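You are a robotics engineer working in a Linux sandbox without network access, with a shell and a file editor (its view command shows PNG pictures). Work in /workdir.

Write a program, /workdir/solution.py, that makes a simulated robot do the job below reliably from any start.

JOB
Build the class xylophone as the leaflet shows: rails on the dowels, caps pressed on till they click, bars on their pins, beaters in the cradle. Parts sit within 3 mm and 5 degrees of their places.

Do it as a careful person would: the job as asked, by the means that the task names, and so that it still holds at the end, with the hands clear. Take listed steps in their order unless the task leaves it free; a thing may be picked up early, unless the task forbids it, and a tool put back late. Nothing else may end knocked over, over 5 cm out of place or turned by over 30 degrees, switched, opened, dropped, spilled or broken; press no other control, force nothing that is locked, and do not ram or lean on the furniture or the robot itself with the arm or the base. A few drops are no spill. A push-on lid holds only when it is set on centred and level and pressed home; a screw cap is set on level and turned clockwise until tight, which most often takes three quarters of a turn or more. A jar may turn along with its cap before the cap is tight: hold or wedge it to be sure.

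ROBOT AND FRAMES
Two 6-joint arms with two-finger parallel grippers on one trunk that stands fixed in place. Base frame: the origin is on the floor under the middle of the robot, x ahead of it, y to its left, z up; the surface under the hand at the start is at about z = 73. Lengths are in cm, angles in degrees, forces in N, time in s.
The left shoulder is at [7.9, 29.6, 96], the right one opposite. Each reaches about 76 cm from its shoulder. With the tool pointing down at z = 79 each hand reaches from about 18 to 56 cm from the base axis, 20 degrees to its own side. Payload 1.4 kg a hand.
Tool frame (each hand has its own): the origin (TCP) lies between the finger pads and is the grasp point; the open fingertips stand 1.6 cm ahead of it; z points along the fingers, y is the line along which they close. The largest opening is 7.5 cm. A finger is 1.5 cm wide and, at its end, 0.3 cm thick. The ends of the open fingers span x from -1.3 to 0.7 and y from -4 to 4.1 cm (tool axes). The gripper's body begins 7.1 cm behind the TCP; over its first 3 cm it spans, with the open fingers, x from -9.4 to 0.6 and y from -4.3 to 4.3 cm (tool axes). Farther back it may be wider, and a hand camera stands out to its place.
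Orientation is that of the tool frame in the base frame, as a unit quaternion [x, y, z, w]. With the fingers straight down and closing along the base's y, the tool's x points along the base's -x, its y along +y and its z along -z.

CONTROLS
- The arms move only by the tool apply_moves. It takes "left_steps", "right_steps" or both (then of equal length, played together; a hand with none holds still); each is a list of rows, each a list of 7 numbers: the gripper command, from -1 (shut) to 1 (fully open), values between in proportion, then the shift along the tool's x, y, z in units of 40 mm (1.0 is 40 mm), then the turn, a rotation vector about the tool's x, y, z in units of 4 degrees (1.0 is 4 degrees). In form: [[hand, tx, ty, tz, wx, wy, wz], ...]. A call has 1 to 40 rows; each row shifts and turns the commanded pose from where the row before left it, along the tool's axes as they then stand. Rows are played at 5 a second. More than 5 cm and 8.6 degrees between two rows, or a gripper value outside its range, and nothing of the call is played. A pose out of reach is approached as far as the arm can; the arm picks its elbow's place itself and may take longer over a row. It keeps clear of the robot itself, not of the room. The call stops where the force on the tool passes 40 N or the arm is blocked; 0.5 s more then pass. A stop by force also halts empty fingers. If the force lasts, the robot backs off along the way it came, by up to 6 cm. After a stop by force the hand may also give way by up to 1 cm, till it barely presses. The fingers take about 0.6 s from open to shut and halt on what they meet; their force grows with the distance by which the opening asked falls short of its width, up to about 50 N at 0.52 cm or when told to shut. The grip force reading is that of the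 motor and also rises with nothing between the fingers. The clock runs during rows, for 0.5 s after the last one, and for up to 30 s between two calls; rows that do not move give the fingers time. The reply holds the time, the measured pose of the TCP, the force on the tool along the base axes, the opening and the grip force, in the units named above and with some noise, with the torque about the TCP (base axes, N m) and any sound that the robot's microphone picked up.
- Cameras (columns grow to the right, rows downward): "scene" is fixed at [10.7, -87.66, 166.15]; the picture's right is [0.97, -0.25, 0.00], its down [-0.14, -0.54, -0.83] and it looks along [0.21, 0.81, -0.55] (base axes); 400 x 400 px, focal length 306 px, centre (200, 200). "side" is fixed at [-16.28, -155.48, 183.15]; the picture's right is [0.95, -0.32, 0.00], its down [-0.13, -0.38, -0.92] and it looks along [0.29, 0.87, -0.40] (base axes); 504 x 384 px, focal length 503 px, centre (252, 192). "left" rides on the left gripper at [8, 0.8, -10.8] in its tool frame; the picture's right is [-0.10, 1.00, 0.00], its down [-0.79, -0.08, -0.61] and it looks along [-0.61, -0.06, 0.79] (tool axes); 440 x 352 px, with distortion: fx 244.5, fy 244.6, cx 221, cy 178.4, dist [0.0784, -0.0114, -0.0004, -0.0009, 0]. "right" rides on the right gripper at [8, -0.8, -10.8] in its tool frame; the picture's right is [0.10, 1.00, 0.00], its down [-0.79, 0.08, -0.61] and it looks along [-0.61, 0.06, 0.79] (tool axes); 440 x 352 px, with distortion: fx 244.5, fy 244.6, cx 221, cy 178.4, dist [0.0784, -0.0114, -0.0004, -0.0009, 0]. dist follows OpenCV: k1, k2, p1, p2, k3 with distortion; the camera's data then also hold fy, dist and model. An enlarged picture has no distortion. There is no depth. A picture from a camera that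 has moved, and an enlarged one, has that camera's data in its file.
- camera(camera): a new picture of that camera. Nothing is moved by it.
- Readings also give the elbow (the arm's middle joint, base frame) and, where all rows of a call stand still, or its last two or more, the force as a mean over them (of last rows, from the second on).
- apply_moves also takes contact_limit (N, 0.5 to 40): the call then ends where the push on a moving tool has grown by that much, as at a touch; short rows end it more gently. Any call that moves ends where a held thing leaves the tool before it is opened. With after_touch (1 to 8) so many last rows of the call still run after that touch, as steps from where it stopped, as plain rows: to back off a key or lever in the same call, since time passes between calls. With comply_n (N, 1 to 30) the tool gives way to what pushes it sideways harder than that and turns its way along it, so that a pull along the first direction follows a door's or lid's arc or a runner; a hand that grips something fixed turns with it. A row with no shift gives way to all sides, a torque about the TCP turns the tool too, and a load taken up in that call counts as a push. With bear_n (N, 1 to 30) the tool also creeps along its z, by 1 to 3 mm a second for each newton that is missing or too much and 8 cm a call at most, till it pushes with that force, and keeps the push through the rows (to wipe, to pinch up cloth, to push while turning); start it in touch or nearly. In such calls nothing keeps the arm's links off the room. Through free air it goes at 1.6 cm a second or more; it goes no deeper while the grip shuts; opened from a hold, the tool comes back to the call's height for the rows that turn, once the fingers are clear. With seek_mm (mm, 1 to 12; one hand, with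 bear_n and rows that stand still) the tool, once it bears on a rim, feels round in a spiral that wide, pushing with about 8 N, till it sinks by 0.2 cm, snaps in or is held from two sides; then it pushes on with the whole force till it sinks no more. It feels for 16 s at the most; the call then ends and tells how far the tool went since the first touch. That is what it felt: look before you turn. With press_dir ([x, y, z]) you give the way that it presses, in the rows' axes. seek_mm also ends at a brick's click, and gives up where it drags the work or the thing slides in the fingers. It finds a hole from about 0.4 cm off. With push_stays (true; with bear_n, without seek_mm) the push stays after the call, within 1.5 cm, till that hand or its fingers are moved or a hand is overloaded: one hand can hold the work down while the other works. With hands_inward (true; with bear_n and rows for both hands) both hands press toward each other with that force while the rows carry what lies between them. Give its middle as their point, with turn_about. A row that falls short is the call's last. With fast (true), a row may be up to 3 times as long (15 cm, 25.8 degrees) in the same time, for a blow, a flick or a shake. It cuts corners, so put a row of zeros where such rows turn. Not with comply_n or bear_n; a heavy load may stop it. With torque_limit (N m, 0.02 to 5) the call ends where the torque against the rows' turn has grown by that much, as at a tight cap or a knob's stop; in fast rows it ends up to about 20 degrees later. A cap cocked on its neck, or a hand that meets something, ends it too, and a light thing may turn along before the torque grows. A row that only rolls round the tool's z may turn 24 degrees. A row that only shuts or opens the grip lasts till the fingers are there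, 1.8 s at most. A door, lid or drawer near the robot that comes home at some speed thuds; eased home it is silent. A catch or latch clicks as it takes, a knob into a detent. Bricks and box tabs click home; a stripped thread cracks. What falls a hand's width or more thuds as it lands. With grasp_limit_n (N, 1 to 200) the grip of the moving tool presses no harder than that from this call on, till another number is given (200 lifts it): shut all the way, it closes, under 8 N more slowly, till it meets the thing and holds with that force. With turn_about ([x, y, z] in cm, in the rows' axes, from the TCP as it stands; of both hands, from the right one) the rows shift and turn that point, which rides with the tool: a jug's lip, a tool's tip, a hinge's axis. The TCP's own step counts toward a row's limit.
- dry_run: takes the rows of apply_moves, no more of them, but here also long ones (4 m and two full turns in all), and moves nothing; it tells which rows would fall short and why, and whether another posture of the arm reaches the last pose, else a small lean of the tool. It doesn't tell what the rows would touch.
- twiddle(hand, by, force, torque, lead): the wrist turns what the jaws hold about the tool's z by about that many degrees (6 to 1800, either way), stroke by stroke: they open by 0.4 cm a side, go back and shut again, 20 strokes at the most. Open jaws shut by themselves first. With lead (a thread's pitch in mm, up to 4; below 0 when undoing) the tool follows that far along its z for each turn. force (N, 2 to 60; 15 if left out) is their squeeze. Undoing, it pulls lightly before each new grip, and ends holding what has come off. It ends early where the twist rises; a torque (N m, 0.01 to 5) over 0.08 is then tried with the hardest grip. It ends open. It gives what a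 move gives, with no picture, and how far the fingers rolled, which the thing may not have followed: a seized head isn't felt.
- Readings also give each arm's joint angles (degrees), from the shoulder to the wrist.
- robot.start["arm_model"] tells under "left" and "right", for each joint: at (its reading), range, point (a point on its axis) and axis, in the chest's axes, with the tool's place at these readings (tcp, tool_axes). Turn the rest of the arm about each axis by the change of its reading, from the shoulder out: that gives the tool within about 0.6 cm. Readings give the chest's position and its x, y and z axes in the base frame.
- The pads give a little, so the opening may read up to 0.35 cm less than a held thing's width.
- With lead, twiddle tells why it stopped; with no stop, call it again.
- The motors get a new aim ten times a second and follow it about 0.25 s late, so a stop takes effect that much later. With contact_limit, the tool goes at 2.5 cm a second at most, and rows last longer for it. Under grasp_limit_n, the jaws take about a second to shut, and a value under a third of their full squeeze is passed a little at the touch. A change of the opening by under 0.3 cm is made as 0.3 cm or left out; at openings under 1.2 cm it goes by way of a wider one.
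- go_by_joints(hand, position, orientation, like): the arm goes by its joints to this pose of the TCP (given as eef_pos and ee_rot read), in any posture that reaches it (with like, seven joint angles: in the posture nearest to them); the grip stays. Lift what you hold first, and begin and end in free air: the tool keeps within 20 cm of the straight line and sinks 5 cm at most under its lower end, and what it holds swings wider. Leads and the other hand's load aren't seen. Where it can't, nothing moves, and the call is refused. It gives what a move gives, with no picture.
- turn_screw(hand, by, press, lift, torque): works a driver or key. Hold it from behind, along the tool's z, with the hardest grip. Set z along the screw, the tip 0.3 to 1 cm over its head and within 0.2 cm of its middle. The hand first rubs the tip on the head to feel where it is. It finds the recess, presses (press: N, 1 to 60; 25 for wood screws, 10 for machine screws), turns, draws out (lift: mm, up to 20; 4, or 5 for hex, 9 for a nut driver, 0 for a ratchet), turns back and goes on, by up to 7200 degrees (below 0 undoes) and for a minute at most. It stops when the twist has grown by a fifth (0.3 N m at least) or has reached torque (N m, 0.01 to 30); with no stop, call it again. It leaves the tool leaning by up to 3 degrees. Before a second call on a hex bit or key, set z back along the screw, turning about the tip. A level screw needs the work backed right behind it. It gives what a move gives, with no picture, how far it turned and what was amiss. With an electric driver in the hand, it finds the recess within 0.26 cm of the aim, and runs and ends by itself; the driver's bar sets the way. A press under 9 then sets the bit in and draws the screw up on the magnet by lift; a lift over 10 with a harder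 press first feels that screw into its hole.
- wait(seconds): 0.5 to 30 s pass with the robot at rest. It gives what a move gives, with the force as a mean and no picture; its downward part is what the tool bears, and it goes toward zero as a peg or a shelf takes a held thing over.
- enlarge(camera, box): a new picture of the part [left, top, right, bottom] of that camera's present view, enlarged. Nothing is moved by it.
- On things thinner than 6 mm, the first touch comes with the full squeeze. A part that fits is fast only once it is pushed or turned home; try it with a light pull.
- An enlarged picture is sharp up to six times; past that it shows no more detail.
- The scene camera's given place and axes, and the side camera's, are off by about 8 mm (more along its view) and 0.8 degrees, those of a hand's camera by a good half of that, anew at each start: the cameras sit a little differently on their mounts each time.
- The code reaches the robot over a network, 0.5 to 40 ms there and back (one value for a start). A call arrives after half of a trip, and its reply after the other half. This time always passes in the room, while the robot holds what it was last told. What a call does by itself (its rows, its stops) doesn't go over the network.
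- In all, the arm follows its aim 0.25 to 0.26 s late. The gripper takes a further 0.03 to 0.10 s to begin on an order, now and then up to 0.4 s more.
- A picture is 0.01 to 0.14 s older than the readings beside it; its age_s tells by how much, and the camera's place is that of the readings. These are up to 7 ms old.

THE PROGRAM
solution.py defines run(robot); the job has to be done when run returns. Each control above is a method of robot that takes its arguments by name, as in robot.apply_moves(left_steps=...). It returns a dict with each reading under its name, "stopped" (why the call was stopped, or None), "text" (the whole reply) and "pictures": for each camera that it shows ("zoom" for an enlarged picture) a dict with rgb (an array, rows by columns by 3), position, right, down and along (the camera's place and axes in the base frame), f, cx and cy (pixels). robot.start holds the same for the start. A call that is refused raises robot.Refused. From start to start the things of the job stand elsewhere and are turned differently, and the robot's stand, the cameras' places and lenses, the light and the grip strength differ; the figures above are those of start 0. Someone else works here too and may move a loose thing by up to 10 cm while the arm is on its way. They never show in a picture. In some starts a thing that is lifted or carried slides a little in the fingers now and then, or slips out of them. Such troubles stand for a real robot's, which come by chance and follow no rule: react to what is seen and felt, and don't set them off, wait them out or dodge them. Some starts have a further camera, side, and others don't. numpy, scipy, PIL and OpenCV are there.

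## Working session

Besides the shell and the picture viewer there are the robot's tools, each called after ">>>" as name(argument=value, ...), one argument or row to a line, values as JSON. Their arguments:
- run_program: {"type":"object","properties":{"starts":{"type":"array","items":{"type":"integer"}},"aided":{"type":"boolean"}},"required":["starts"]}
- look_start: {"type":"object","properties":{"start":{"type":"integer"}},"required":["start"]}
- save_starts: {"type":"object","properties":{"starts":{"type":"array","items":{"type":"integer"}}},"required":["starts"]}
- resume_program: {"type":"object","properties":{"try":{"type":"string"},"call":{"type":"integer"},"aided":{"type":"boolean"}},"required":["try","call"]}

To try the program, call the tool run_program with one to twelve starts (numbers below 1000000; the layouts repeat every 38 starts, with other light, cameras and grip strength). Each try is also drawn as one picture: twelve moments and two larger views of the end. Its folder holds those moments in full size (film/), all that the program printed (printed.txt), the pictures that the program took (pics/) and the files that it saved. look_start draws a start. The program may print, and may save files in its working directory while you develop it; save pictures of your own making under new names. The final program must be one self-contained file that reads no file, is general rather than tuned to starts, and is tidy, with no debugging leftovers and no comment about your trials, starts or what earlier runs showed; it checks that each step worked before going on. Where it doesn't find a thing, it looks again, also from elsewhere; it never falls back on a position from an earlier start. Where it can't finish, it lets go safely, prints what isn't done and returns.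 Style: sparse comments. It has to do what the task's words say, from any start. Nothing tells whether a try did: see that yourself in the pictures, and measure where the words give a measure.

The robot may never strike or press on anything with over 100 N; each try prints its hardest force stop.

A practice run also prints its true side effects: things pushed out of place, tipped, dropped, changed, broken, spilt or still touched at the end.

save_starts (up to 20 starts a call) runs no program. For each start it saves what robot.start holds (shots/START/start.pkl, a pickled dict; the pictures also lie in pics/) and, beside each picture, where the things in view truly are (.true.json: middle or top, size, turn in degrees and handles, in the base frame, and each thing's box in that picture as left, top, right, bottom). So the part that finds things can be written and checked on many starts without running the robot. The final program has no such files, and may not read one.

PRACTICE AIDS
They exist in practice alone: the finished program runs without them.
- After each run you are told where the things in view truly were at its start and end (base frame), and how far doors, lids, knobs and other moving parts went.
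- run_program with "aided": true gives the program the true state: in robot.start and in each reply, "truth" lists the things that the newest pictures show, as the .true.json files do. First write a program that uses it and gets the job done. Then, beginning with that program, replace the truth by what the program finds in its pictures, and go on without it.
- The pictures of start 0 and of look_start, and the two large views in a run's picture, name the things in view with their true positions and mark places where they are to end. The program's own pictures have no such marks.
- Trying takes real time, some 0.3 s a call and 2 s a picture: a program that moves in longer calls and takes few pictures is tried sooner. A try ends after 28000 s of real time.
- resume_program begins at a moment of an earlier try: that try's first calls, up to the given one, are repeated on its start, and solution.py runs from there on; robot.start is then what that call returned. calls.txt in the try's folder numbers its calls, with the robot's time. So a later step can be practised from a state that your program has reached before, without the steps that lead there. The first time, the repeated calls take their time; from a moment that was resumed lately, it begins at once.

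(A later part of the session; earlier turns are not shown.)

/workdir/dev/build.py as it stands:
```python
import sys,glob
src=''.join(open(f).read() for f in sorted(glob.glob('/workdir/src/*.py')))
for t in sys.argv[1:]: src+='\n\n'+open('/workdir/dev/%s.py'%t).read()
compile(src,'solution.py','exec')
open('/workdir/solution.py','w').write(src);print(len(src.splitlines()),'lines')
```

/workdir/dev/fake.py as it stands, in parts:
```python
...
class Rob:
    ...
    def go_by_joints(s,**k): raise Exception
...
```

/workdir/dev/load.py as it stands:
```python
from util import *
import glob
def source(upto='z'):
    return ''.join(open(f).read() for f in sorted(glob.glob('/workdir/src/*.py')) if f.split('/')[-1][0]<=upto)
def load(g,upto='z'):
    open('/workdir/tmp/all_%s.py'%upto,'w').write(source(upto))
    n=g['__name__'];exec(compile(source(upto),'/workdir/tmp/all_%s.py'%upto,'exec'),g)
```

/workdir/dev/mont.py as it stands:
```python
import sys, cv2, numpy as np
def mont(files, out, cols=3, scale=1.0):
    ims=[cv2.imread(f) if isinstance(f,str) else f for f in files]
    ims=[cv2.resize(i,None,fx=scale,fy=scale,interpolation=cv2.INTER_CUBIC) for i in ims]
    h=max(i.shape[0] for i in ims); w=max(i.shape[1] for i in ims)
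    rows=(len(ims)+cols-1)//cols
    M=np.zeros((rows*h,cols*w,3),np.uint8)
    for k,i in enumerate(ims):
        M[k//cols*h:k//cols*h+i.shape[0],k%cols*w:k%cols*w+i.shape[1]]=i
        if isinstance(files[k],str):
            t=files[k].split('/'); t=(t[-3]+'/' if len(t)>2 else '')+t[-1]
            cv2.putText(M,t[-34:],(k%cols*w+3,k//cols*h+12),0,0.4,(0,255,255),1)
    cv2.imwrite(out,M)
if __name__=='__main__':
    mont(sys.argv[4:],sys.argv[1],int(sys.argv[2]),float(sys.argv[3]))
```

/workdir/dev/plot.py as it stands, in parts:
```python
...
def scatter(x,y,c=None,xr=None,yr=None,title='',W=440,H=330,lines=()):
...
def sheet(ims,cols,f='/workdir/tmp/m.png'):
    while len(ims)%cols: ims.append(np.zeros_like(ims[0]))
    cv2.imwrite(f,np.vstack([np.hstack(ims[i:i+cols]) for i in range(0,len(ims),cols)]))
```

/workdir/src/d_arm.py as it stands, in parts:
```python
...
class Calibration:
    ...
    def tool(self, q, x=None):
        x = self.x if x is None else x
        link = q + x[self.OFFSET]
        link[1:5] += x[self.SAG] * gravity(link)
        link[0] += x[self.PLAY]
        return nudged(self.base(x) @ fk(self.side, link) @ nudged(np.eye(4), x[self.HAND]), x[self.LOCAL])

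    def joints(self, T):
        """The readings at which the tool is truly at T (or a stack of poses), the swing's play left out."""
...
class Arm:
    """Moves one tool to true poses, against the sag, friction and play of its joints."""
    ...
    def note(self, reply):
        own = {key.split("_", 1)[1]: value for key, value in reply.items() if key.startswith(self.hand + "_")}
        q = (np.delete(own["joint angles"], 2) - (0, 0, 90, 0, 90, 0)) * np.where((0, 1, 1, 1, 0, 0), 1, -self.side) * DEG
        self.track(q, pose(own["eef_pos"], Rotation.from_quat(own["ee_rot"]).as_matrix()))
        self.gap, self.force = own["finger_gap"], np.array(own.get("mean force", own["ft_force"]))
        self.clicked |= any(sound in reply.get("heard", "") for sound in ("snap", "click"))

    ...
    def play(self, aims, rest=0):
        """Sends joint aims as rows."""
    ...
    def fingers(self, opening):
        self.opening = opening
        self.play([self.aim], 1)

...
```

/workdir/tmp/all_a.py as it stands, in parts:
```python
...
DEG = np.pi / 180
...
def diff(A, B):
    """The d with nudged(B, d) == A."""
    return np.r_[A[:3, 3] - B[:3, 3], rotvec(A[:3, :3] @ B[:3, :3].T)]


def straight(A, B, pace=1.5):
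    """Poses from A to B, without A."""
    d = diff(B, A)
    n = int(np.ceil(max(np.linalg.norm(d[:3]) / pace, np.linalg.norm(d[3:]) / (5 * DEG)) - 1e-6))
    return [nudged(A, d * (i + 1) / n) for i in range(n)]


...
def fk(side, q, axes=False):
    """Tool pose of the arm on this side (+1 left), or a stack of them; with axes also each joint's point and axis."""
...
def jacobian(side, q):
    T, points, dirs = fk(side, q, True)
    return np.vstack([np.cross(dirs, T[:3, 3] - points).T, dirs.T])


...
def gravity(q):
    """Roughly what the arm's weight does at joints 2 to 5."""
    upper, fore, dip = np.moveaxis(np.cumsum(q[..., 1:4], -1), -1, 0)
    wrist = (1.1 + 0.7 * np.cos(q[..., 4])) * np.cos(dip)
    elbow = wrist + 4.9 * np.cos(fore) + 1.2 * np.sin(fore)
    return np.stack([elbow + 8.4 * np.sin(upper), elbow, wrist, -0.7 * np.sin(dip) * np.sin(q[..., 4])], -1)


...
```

```bash
cd /workdir; tail -16 runs/019_start47/log.txt | cut -c1-150; grep -E "PICK|PUT" runs/019_start44/log.txt | tail -8; R=runs/019_start47; python3 dev/mont.py tmp/m.png 2 1 $(ls $R/v*.jpg | tail -6) ; grep -c step $R/log.txt
```

```text
[666 651]      step z 81.95 [-0.06 -0.    0.26] [-0.3  -0.74 -0.01] F [6. 1. 2.] | aim [ 0.23 -0.83  2.26 -2.06  0.27  0.27] went [-0.   -0.01 -0.    
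[668 651]   reg r OK 0.52/555 [ 0.04 -0.02 -0.05] [ 0.02 -0.04  0.21] sd [0.02 0.02 0.02]
[668 651]   see held pink 0.94/221 [ 0.  0. -0.] [-0.13 -0.02  0.03] box [  4.25 -11.22   5.63] truth-est [-0.14  0.11 -0.08] yaw 90/-179.8 tilt 1
[669 652]   fingers 2.88 -> 2.88
[672 654]   reg r OK 0.51/732 [ 0.04 -0.19  0.01] [ 0.12  0.34 -0.05] sd [0.02 0.02 0.02]
[672 654]   see lying pink 0.98/317 [-0.01 -0.13  0.19] [0.14 0.37 0.06] box [  4.23 -11.33   5.61] truth-est [-0.14  0.23 -0.16] yaw 90/-179.9 tilt 0
[672 654] PICK beater left at [49.05 34.2  76.1 ] pitch 10 yaw -0 cost 0.1 open 2.6 to [42.92 -6.   76.85]
[673 656]   fingers 2.60 -> 2.60
[677 662]   reg l OK 0.95/47 [-0.   -0.06 -0.01] [-0.01  0.01 -0.08] sd [0.05 0.03 0.05]
[677 662]   see lying beater 0.68/54 [-0.01  0.    0.01] [0.   0.   0.12] box [ 0.14 40.2   1.91] truth-est [ 0.02 -0.   -0.01] yaw 91/0.1 tilt 90
[679 664]      step z 78.22 [-0.07  0.1  -0.08] [-0.18  0.3   0.05] F [-2. -1.  1.] | aim [ 0.1   1.14  0.04 -0.65  0.7  -0.06] went [-0.06  0.64 -0.0
[680 665]      step z 77.81 [-0.08  0.03 -0.06] [-0.67  0.43  0.01] F [-7. -1.  2.] | aim [ 0.1   1.03  0.04 -0.72  0.77 -0.06] went [ 0.13  0.54  0.0
[681 666]      step z 77.50 [0.06 0.18 0.01] [-0.56  0.17  0.15] F [0. 0. 1.] | aim [ 0.1   0.95  0.04 -0.77  0.09 -0.06] went [ 0.14  0.4   0.01 -0.6
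[682 667]      step z 77.03 [-0.27  0.27 -0.14] [0.18 0.4  0.25] F [4. 2. 1.] | aim [-1.05  0.1   1.32 -1.26 -1.02 -0.41] went [-0.48 -0.04  1.28 -1.0
[684 667]   reg l OK 0.79/36 [ 0.01 -0.06  0.01] [-0.05 -0.02 -0.06] sd [0.05 0.02 0.04]
[684 667]   see lying beater 0.47/7 [0.03 0.03 0.  ] [ 0.   -0.02 -0.18] box [ 0.17 40.23  1.91] truth-est [-0.01 -0.03 -0.01] yaw 91/-0.1 tilt 90
[288 279] PICK cap left at [24.  29.8 74.2] pitch -20 yaw 6 cost 1.9 open 3.1 to [ 45.1  -11.7   79.35]
[300 292] PUT cap [  1.2  -15.7    5.15] True
[333 326] PICK red right at [ 46.7 -21.6  74.2] pitch 10 yaw -0 cost 2.2 open 4.0 to [ 29.9 -14.   74.2]
[347 342] PUT red [-14. -18.   0.] False
[358 355] PICK red left at [ 30.   -14.13  74.24] pitch 10 yaw -90 cost 0.1 open 4.0 to [48.14 15.2  79.62]
[371 374] PUT red [ 4.24 11.2   5.42] True
[419 413] PICK orange left at [46.7 34.5 74.2] pitch 10 yaw -0 cost 0.1 open 4.0 to [48.14 12.   79.62]
[431 423] PUT orange [4.24 8.   5.42] True
275
```

View /workdir/tmp/m.png

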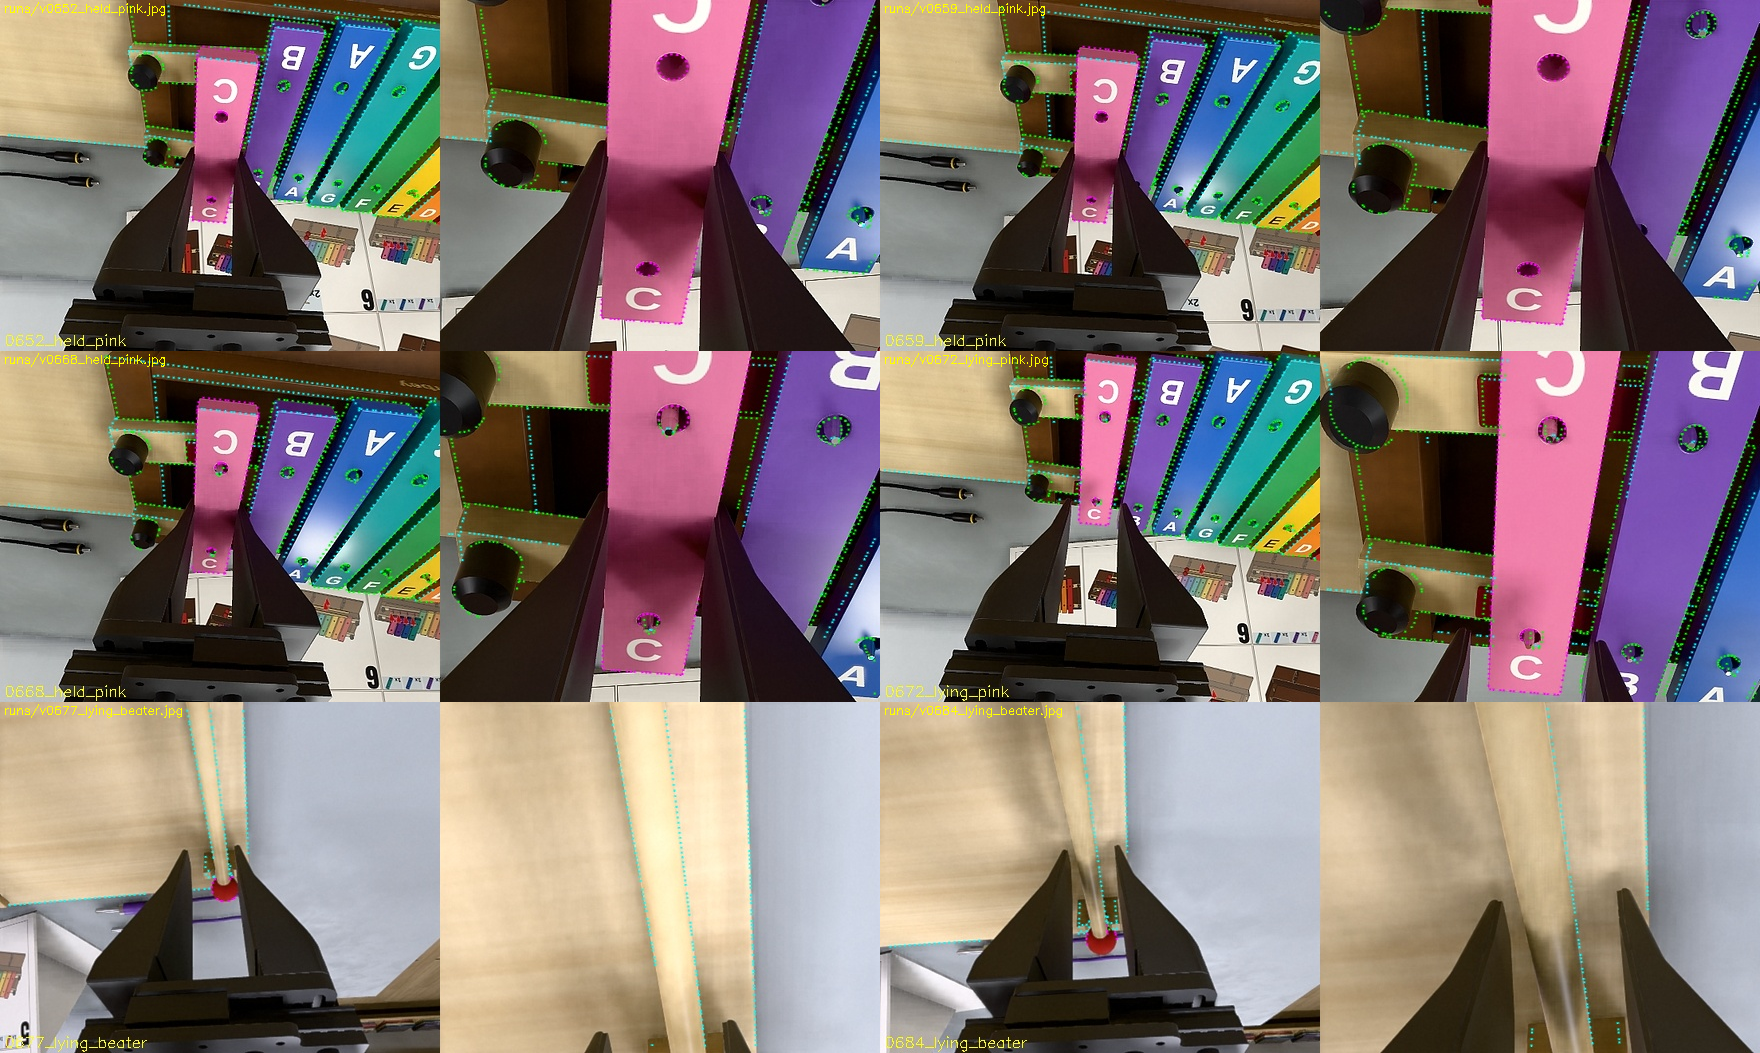

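```bash
cd /workdir; for r in 44 47; do awk '/PUT/{if(n)printf "%s:%d ",k,c; k=$4;c=0;n=1} /see held/{c++} END{print k":"c}' runs/019_start$r/log.txt; done
cat > dev/t26.py <<'E'
from load import *
from plot import *
load(globals(),'a')
ims=[]
for run in sys.argv[1:]:
    D=np.loadtxt('/workdir/runs/%s/joints.txt'%run)
    dt=np.r_[9,np.diff(D[:,2])]
    for side in (1,-1):
        d=D[(D[:,1]==side)&(np.abs(D[:,24])<3.5)&(dt<0.95)];q0,aim,q1=d[:,4:10],d[:,10:16],d[:,16:22]
        g=gravity(q1)
        for j in (0,1,2,3,4):
            ims.append(scatter((aim-q0)[:,j]/DEG,(q1-q0)[:,j]/DEG,(g[:,0]-6)/8,(-2.5,2.5),(-2,2),'%s side %d j%d: went vs aim'%(run[4:],side,j+1),W=380,H=290))
sheet(ims,5)
E
python3 dev/t26.py 019_start44 019_start47
```

```text
rail:1 rail:3 rail:5 cap:4 cap:4 cap:3 cap:3 red:1 red:5 orange:5
rail:3 rail:3 cap:3 cap:3 cap:4 cap:4 red:3 orange:3 yellow:3 green:1 green:5 teal:3 blue:1 blue:3 purple:3 pink:1 pink:3
```

View /workdir/tmp/m.png

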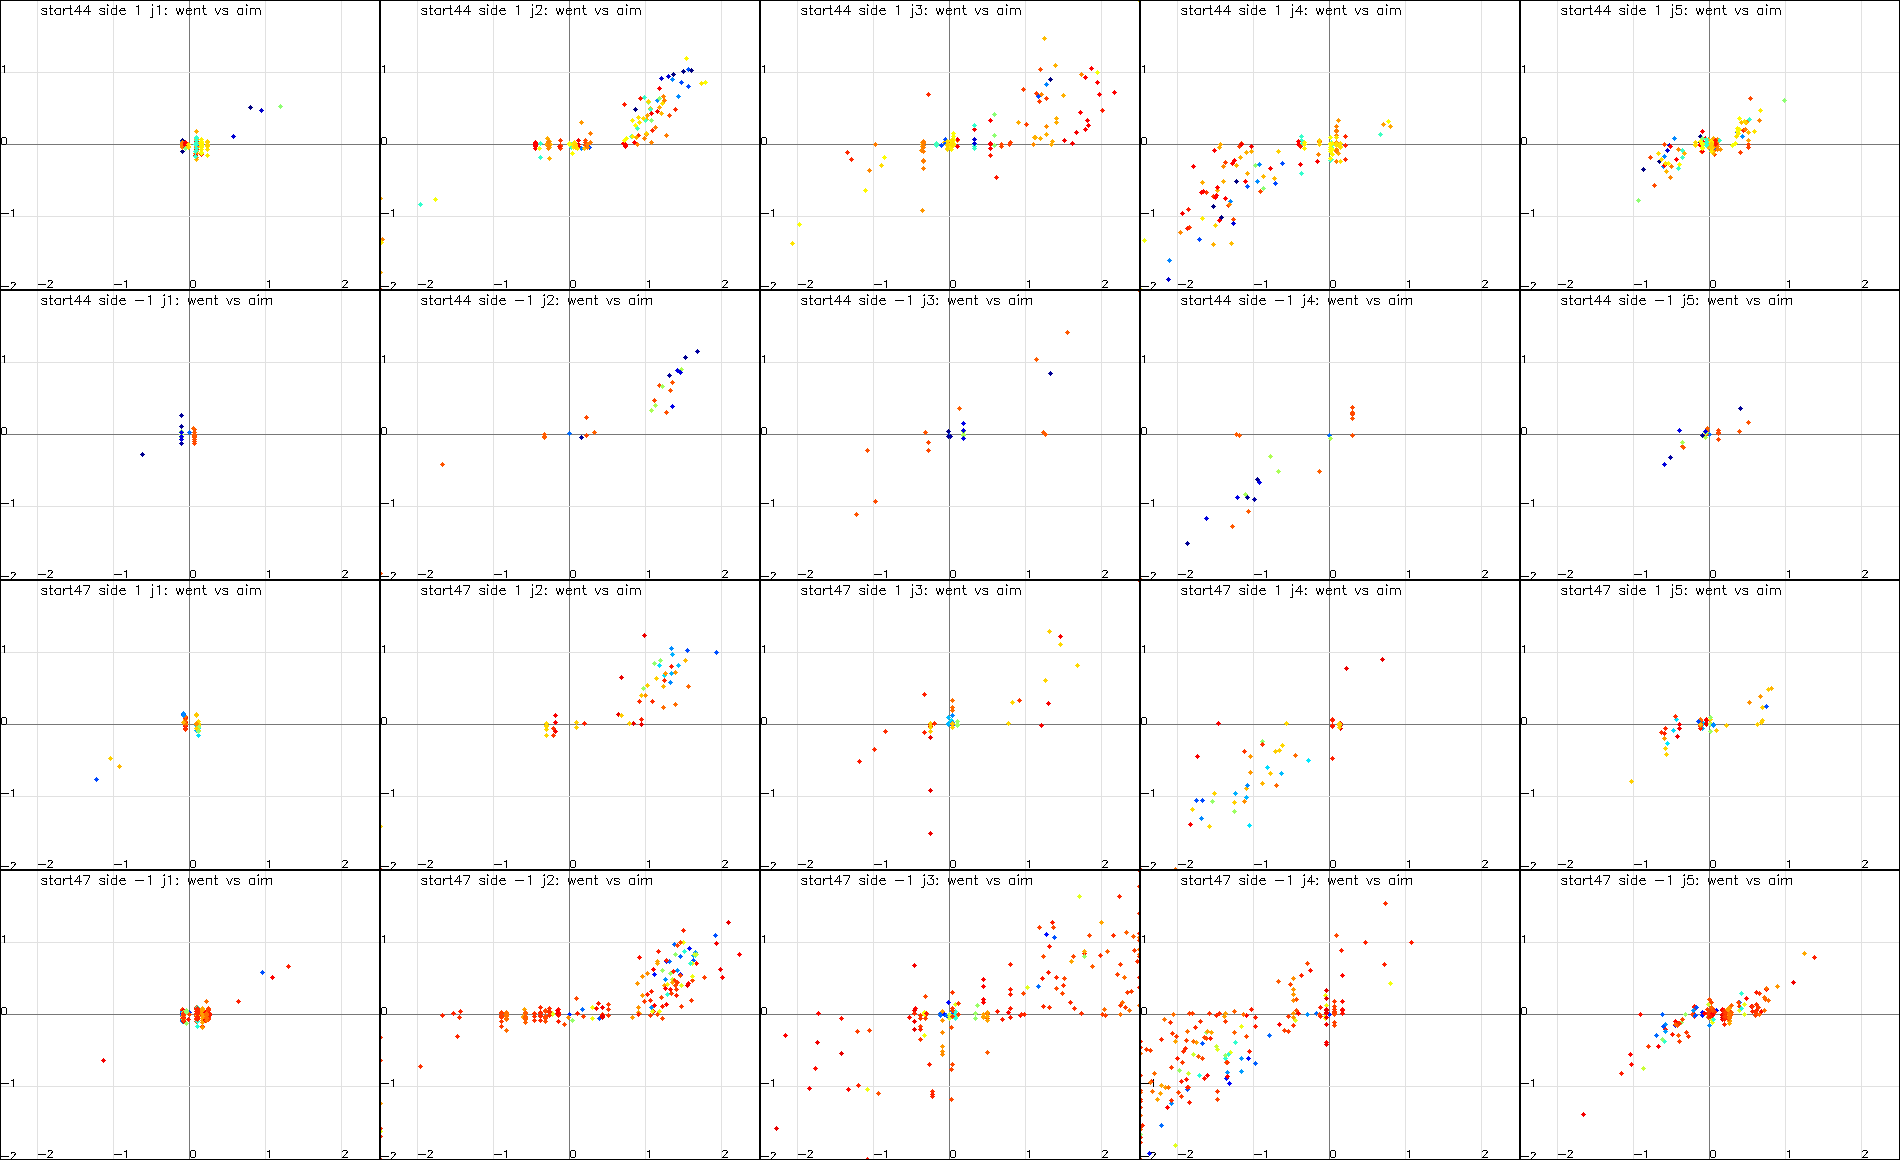

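```bash
cd /workdir; cat > dev/t28.py <<'E'
from load import *
load(globals(),'a')
np.set_printoptions(precision=2,suppress=True,linewidth=200)
K=np.array([80,80,80,20,20,20.])
D=np.loadtxt('/workdir/runs/%s/joints.txt'%sys.argv[1])
rows=[]
for d in D:
    side=d[1];q0,aim,q,F,M=d[4:10],d[10:16],d[16:22],d[22:25],d[25:28]
    J=jacobian(side,q);J[:3]/=100;tau=-K*(aim-q)
    w=np.linalg.solve(J.T,tau);f=np.linalg.lstsq(J[:3].T,tau,rcond=None)[0]
    rows.append(np.r_[F,M,w,f,q[2]/DEG,d[0],side])
    if int(sys.argv[2])<=d[0]<int(sys.argv[3]): print('%3d q3 %.0f'%(d[0],q[2]/DEG),'aim',(aim-q0)[1:4]/DEG,'went',(q-q0)[1:4]/DEG,'F',F,M,'6d',w,'3d',f)
R=np.array(rows);g=R[:,15]>-20
for k in range(6): print(k,np.corrcoef(R[g,k],R[g,6+k])[0,1].round(2),np.polyfit(R[g,6+k],R[g,k],1),R[g,k].std().round(2),np.corrcoef(R[g,k],R[g,12+k])[0,1].round(2) if k<3 else '')
E
python3 dev/t28.py 019_start47 636 668
```

```text
636 q3 22 aim [-28.07  -2.42  20.74] went [-27.99  -1.78  19.89] F [-1.9 -2.9 -2.2] [ 0.   -0.06 -0.06] 6d [-3.41 -0.42 -4.36  0.37 -1.01 -0.32] 3d [-0.52  0.16 -1.84]
637 q3 -45 aim [ 65.03 -64.25   1.04] went [ 64.5  -65.32   2.08] F [-6.3 -8.6 -0.7] [ 0.03 -0.07 -0.03] 6d [10.68 14.71  6.07 -3.98  2.7  -0.04] 3d [1.13 0.29 2.06]
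640 q3 -38 aim [ 1.89  7.35 -7.4 ] went [ 0.56  7.15 -6.77] F [-2.9 -4.3  1.6] [-0.08 -0.02 -0.09] 6d [-3.94 -5.39  3.4   1.09 -0.91 -0.12] 3d [-0.9  -1.47  4.24]
641 q3 -38 aim [ 1.03  0.81 -2.  ] went [ 0.28 -0.04 -0.61] F [-3.7 -6.3  1.7] [-0.07  0.01 -0.06] 6d [ 6.15  8.39  4.55 -2.54  1.64  0.09] 3d [ 0.11 -0.24  2.8 ]
642 q3 -37 aim [ 0.91  0.81 -1.05] went [-0.01  0.69 -0.51] F [-3.  -5.4  1.9] [-0.01 -0.03  0.03] 6d [-0.76 -4.97  2.48  1.05 -0.09  0.18] 3d [ 0.5  -1.97  3.01]
643 q3 -37 aim [ 1.23  0.81 -1.87] went [ 0.11  0.28 -1.01] F [1.8 0.6 1. ] [-0.05  0.02  0.02] 6d [ 1.32  0.36  3.99 -0.45  0.34  0.09] 3d [ 0.09 -1.16  3.68]
644 q3 -37 aim [ 1.41  0.81 -0.97] went [ 0.27  0.34 -0.17] F [1.3 1.1 2.1] [-0.08  0.05  0.04] 6d [ 0.68 -0.81  3.86 -0.1   0.23  0.1 ] 3d [ 0.05 -1.27  3.76]
645 q3 -36 aim [ 1.37  0.81 -1.57] went [ 0.59  0.08 -0.34] F [-2.8 -3.   1.4] [-0.01  0.04  0.04] 6d [ 5.19  5.71  3.92 -1.75  1.5   0.19] 3d [ 0.35 -0.6   2.82]
648 q3 -36 aim [ 0.77  0.71 -1.28] went [-0.01 -0.02 -0.03] F [-1.3 -3.2  1.4] [ 0.05  0.05 -0.03] 6d [ 5.13  5.83  3.94 -1.79  1.48  0.18] 3d [ 0.28 -0.56  2.82]
649 q3 -40 aim [-3.55 -2.56  3.53] went [-2.17 -3.14  3.88] F [ 6.   8.4 -3. ] [-0.02  0.03  0.03] 6d [13.36 18.34  0.08 -4.55  3.37  0.34] 3d [ 1.55  2.41 -3.88]
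650 q3 -38 aim [-6.87  3.39  6.77] went [-6.76  1.61  7.57] F [-8.8 -1.9 -0.2] [ 0.01 -0.07 -0.01] 6d [29.66  8.07  8.8  -1.94  7.51  0.26] 3d [3.36 1.48 0.44]
653 q3 -36 aim [-2.86  4.77 -3.74] went [-0.8   2.37 -1.98] F [13.2  2.6 -1.8] [-0.03  0.09  0.06] 6d [54.11 13.42 10.26 -3.45 13.79  0.33] 3d [ 6.74  0.85 -4.71]
654 q3 -35 aim [-0.83  2.66 -2.31] went [-0.22  0.83 -0.81] F [ 3.1  1.4 -0.1] [-0.02  0.08 -0.02] 6d [33.47  8.19  8.49 -2.04  8.7   0.2 ] 3d [ 3.81  0.45 -0.81]
655 q3 -35 aim [-0.83  2.28 -1.88] went [-0.    0.17 -0.24] F [-3.7 -1.  -0.2] [ 0.03  0.03 -0.04] 6d [39.38  9.67  9.52 -2.39 10.2   0.22] 3d [ 4.65  0.61 -1.33]
656 q3 -35 aim [-0.83  2.04 -1.14] went [-0.05  0.07 -0.01] F [3.9 0.7 0.4] [0.03 0.02 0.01] 6d [35.93  9.04  8.36 -2.16  9.2   0.18] 3d [ 4.64  0.85 -1.43]
657 q3 -34 aim [-0.83  2.31 -1.8 ] went [ 0.02  0.51 -0.38] F [-1.4 -0.6  0.3] [ 0.07  0.01 -0.04] 6d [34.28  8.29  7.72 -2.08  8.87  0.17] 3d [ 4.14  0.46 -1.58]
660 q3 -33 aim [-0.83  2.99 -2.72] went [-0.02  1.56 -1.45] F [-3.7 -1.  -0.4] [-0.07 -0.02 -0.02] 6d [27.65  6.8   5.53 -1.87  7.15  0.11] 3d [ 3.41  0.28 -1.69]
661 q3 -32 aim [-0.83  2.55 -2.55] went [-0.07  0.12 -0.54] F [7.1 0.6 0.3] [0.02 0.08 0.02] 6d [41.76 11.28  9.9  -2.84 10.92  0.16] 3d [ 4.88  1.31 -1.11]
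662 q3 -31 aim [-0.83  2.55 -2.13] went [-0.01  1.07 -1.01] F [ 3.   0.5 -0.1] [0.   0.05 0.05] 6d [27.45  6.73  5.09 -1.71  7.1   0.13] 3d [ 3.67  0.45 -1.81]
663 q3 -31 aim [-0.83  2.55 -2.36] went [-0.03  0.83 -0.95] F [3.8 0.9 0.8] [0.03 0.07 0.03] 6d [30.44  7.59  5.87 -1.96  7.93  0.13] 3d [ 3.97  0.53 -1.68]
664 q3 -30 aim [-0.83  2.51 -2.34] went [-0.02  0.9  -1.07] F [6.  1.1 1.5] [0.01 0.07 0.01] 6d [28.38  7.02  5.02 -1.79  7.39  0.13] 3d [ 3.87  0.52 -1.82]
665 q3 -30 aim [-0.83  2.37 -2.18] went [ 0.03  0.05 -0.07] F [6.9 1.1 3. ] [0.02 0.15 0.  ] 6d [39.12 10.05  7.95 -2.62 10.3   0.14] 3d [ 4.9   0.81 -1.59]
666 q3 -30 aim [-0.83  2.26 -2.06] went [-0.01 -0.    0.01] F [6.3 1.3 1.7] [-0.01  0.17  0.03] 6d [38.02  9.73  7.8  -2.54 10.01  0.14] 3d [ 4.75  0.76 -1.48]
0 0.37 [ 0.19 -0.68] 2.64 0.44
1 0.47 [ 0.25 -0.02] 1.25 0.43
2 0.89 [ 0.74 -0.36] 3.52 0.9
3 0.17 [ 0.01 -0.01] 0.05 
4 0.2 [0.01 0.02] 0.05 
5 0.42 [ 0.14 -0.  ] 0.04 
```

```bash
cd /workdir; cat > dev/t29.py <<'E'
from load import *
from plot import *
load(globals(),'a')
ims=[]
for run in sys.argv[1:]:
    D=np.loadtxt('/workdir/runs/%s/joints.txt'%run)
    for side in (1,-1):
        d=D[(D[:,1]==side)&(np.abs(D[:,24])<3.5)];q0,aim,q1=d[:,4:10],d[:,10:16],d[:,16:22]
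        for j in (0,1,2,3,4):
            ims.append(scatter(d[:,0],(aim-q1)[:,j]/DEG,(q1[:,2]/DEG+64)/100,None,(-3,3),'%s side %d j%d: residual; colour q3'%(run[4:],side,j+1),W=380,H=290))
sheet(ims,5)
E
python3 dev/t29.py 019_start44 019_start47; grep -c REPLY runs/019_start47/log.txt; grep REPLY runs/019_start47/log.txt | cut -c1-200 | head -12
```

```text
4
[124 121]    REPLY {'heard': 'snap'}
[169 167]    REPLY {'heard': 'snap'}
[217 214]    REPLY {'heard': 'snap'}
[267 266]    REPLY {'heard': 'snap'}
```

View /workdir/tmp/m.png

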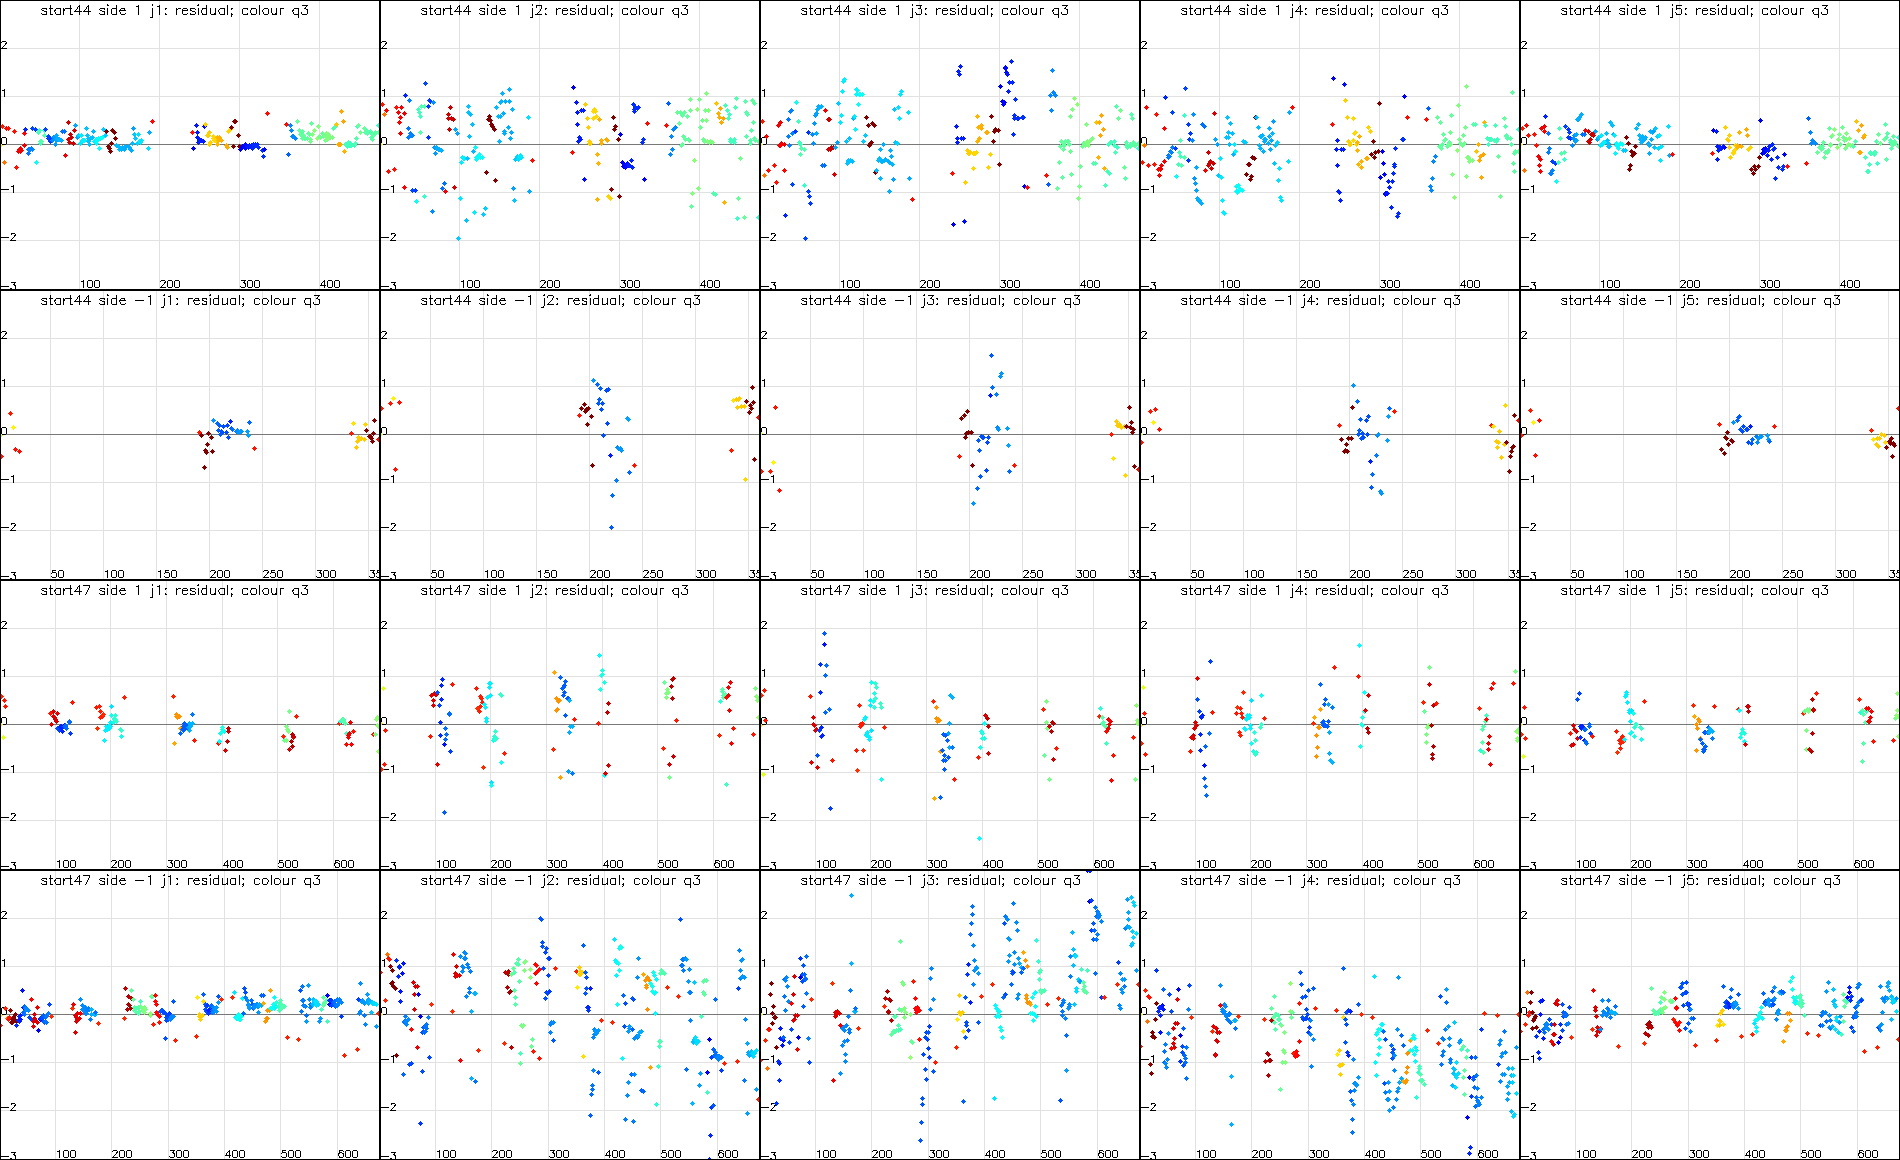

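```bash
cd /workdir; cat > dev/x5.py <<'E'
def run(robot):
    np.set_printoptions(precision=2,suppress=True,linewidth=200)
    a=Arm(robot,'right');a.run(straight(a.T,tool([38,-25,92],0,10*DEG),3))
    def mv(rows):
        for i in range(0,len(rows),40): a.note(robot.apply_moves(right_steps=rows[i:i+40]))
    def probe(tag):
        mv([[1,0,0,-.5,0,0,0]]*2+[[1,0,0,.5,0,0,0]]*2+[[1,0,0,0,0,0,0]]*2);d=diff(fk(-1,a.q),fk(-1,a.aim));print(tag,d[:3],d[3:]/DEG)
    probe('start');probe('start')
    mv([[1,0,.004,0,0,0,0]]*40);probe('+0.64 in 0.004s')
    mv([[1,0,.0004,0,0,0,0]]*200);probe('+0.32 in 0.0004s')
    def anchor():
        T=fk(-1,a.aim);a.note(robot.go_by_joints(hand='right',position=T[:3,3].tolist(),orientation=Rotation.from_matrix(T[:3,:3]).as_quat().tolist()))
    anchor();probe('anchored');home=a.aim.copy()
    for k in range(4):
        for g in (tool([50,-10,86],.3,30*DEG),tool([26,-47,95],-.7,10*DEG)): a.run(straight(a.T,g,2))
        a.play([home]);probe('loop')
    anchor();probe('anchored')
    for k in range(3):
        a.fingers(2);a.fingers(7);probe('fingers')
    for k in range(3):
        for i in range(10): a.play([home+np.random.normal(size=6)*DEG])
        a.play([home]);probe('steps')
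E
python3 dev/build.py x5
```

```text
1172 lines
```

>>> run_program(
  starts=[47],
)

```text
start 47: the program ran to its end; ended at 157 s after 77 calls; force stops 0; side effects: none; picture: runs/020_start47/film.png
truly, at the start (base frame, cm): pinned felt rail middle [30.3, -6.0, 75.7], turned -90.0 degrees; pinned felt rail middle [34.3, -6.0, 75.7], turned -90.0 degrees; red note bar middle [51.7, -31.6, 74.7], turned -90.0 degrees; orange note bar middle [51.7, 24.5, 74.7], turned -90.0 degrees; yellow note bar middle [51.7, -41.4, 74.7], turned -90.0 degrees; green note bar middle [51.7, 14.7, 74.7], turned -90.0 degrees; teal note bar middle [51.7, -26.7, 74.7], turned -90.0 degrees; blue note bar middle [51.7, 29.4, 74.7], turned -90.0 degrees; purple note bar middle [51.7, -36.5, 74.7], turned -90.0 degrees; pink note bar middle [51.7, 19.6, 74.7], turned -90.0 degrees; xylophone beater middle [49.9, 34.2, 76.1], turned 91.0 degrees; xylophone beater middle [49.8, -46.2, 76.1], turned 91.0 degrees; black dowel cap middle [41.6, 29.9, 75.0], turned -52.0 degrees; black dowel cap middle [42.4, 20.0, 75.0], turned -72.0 degrees; black dowel cap middle [40.4, -34.6, 75.0], turned -43.0 degrees; black dowel cap middle [35.0, -41.8, 75.0], turned 180.0 degrees
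truly, at the end (base frame, cm): pinned felt rail middle [30.3, -6.0, 75.7], turned -90.0 degrees; pinned felt rail middle [34.3, -6.0, 75.7], turned -90.0 degrees; red note bar middle [51.7, -31.6, 74.7], turned -90.0 degrees; orange note bar middle [51.7, 24.5, 74.7], turned -90.0 degrees; yellow note bar middle [51.7, -41.4, 74.7], turned -90.0 degrees; green note bar middle [51.7, 14.7, 74.7], turned -90.0 degrees; teal note bar middle [51.7, -26.7, 74.7], turned -90.0 degrees; blue note bar middle [51.7, 29.4, 74.7], turned -90.0 degrees; purple note bar middle [51.7, -36.5, 74.7], turned -90.0 degrees; pink note bar middle [51.7, 19.6, 74.7], turned -90.0 degrees; xylophone beater middle [49.9, 34.2, 76.1], turned 91.0 degrees; xylophone beater middle [49.8, -46.2, 76.1], turned 91.0 degrees; black dowel cap middle [41.6, 29.9, 75.0], turned -52.0 degrees; black dowel cap middle [42.4, 20.0, 75.0], turned -72.0 degrees; black dowel cap middle [40.4, -34.6, 75.0], turned -43.0 degrees; black dowel cap middle [35.0, -41.8, 75.0], turned 180.0 degrees
start [-0.05 -0.02  0.38] [ 0.52 -0.57 -0.07]
start [0.07 0.12 0.47] [ 0.51 -0.55  0.15]
+0.64 in 0.004s [0.09 0.65 0.56] [ 0.62 -0.49 -0.04]
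+0.32 in 0.0004s [-0.04  0.75  0.6 ] [ 0.62 -0.58 -0.05]
anchored [0.15 0.19 0.37] [ 0.43 -0.64 -0.07]
loop [-0.02 -0.12  0.68] [ 0.53 -0.51  0.16]
loop [ 0.13 -0.1   0.64] [ 0.43 -0.77  0.18]
loop [0.13 0.06 0.29] [ 0.39 -0.51  0.26]
loop [0.14 0.1  0.67] [ 0.65 -0.67 -0.05]
anchored [-0.03  0.11  0.61] [ 0.66 -0.56 -0.03]
fingers [-0.03  0.1   0.59] [ 0.44 -0.65  0.04]
fingers [0.08 0.15 0.55] [ 0.43 -0.78  0.14]
fingers [0.05 0.11 0.48] [ 0.43 -0.56  0.04]
steps [0.08 0.13 0.34] [ 0.14 -0.7   0.32]
steps [ 0.09 -0.17  0.47] [-0.27 -0.66 -0.03]
steps [ 0.08 -0.    0.46] [ 0.15 -0.89 -0.08]
```

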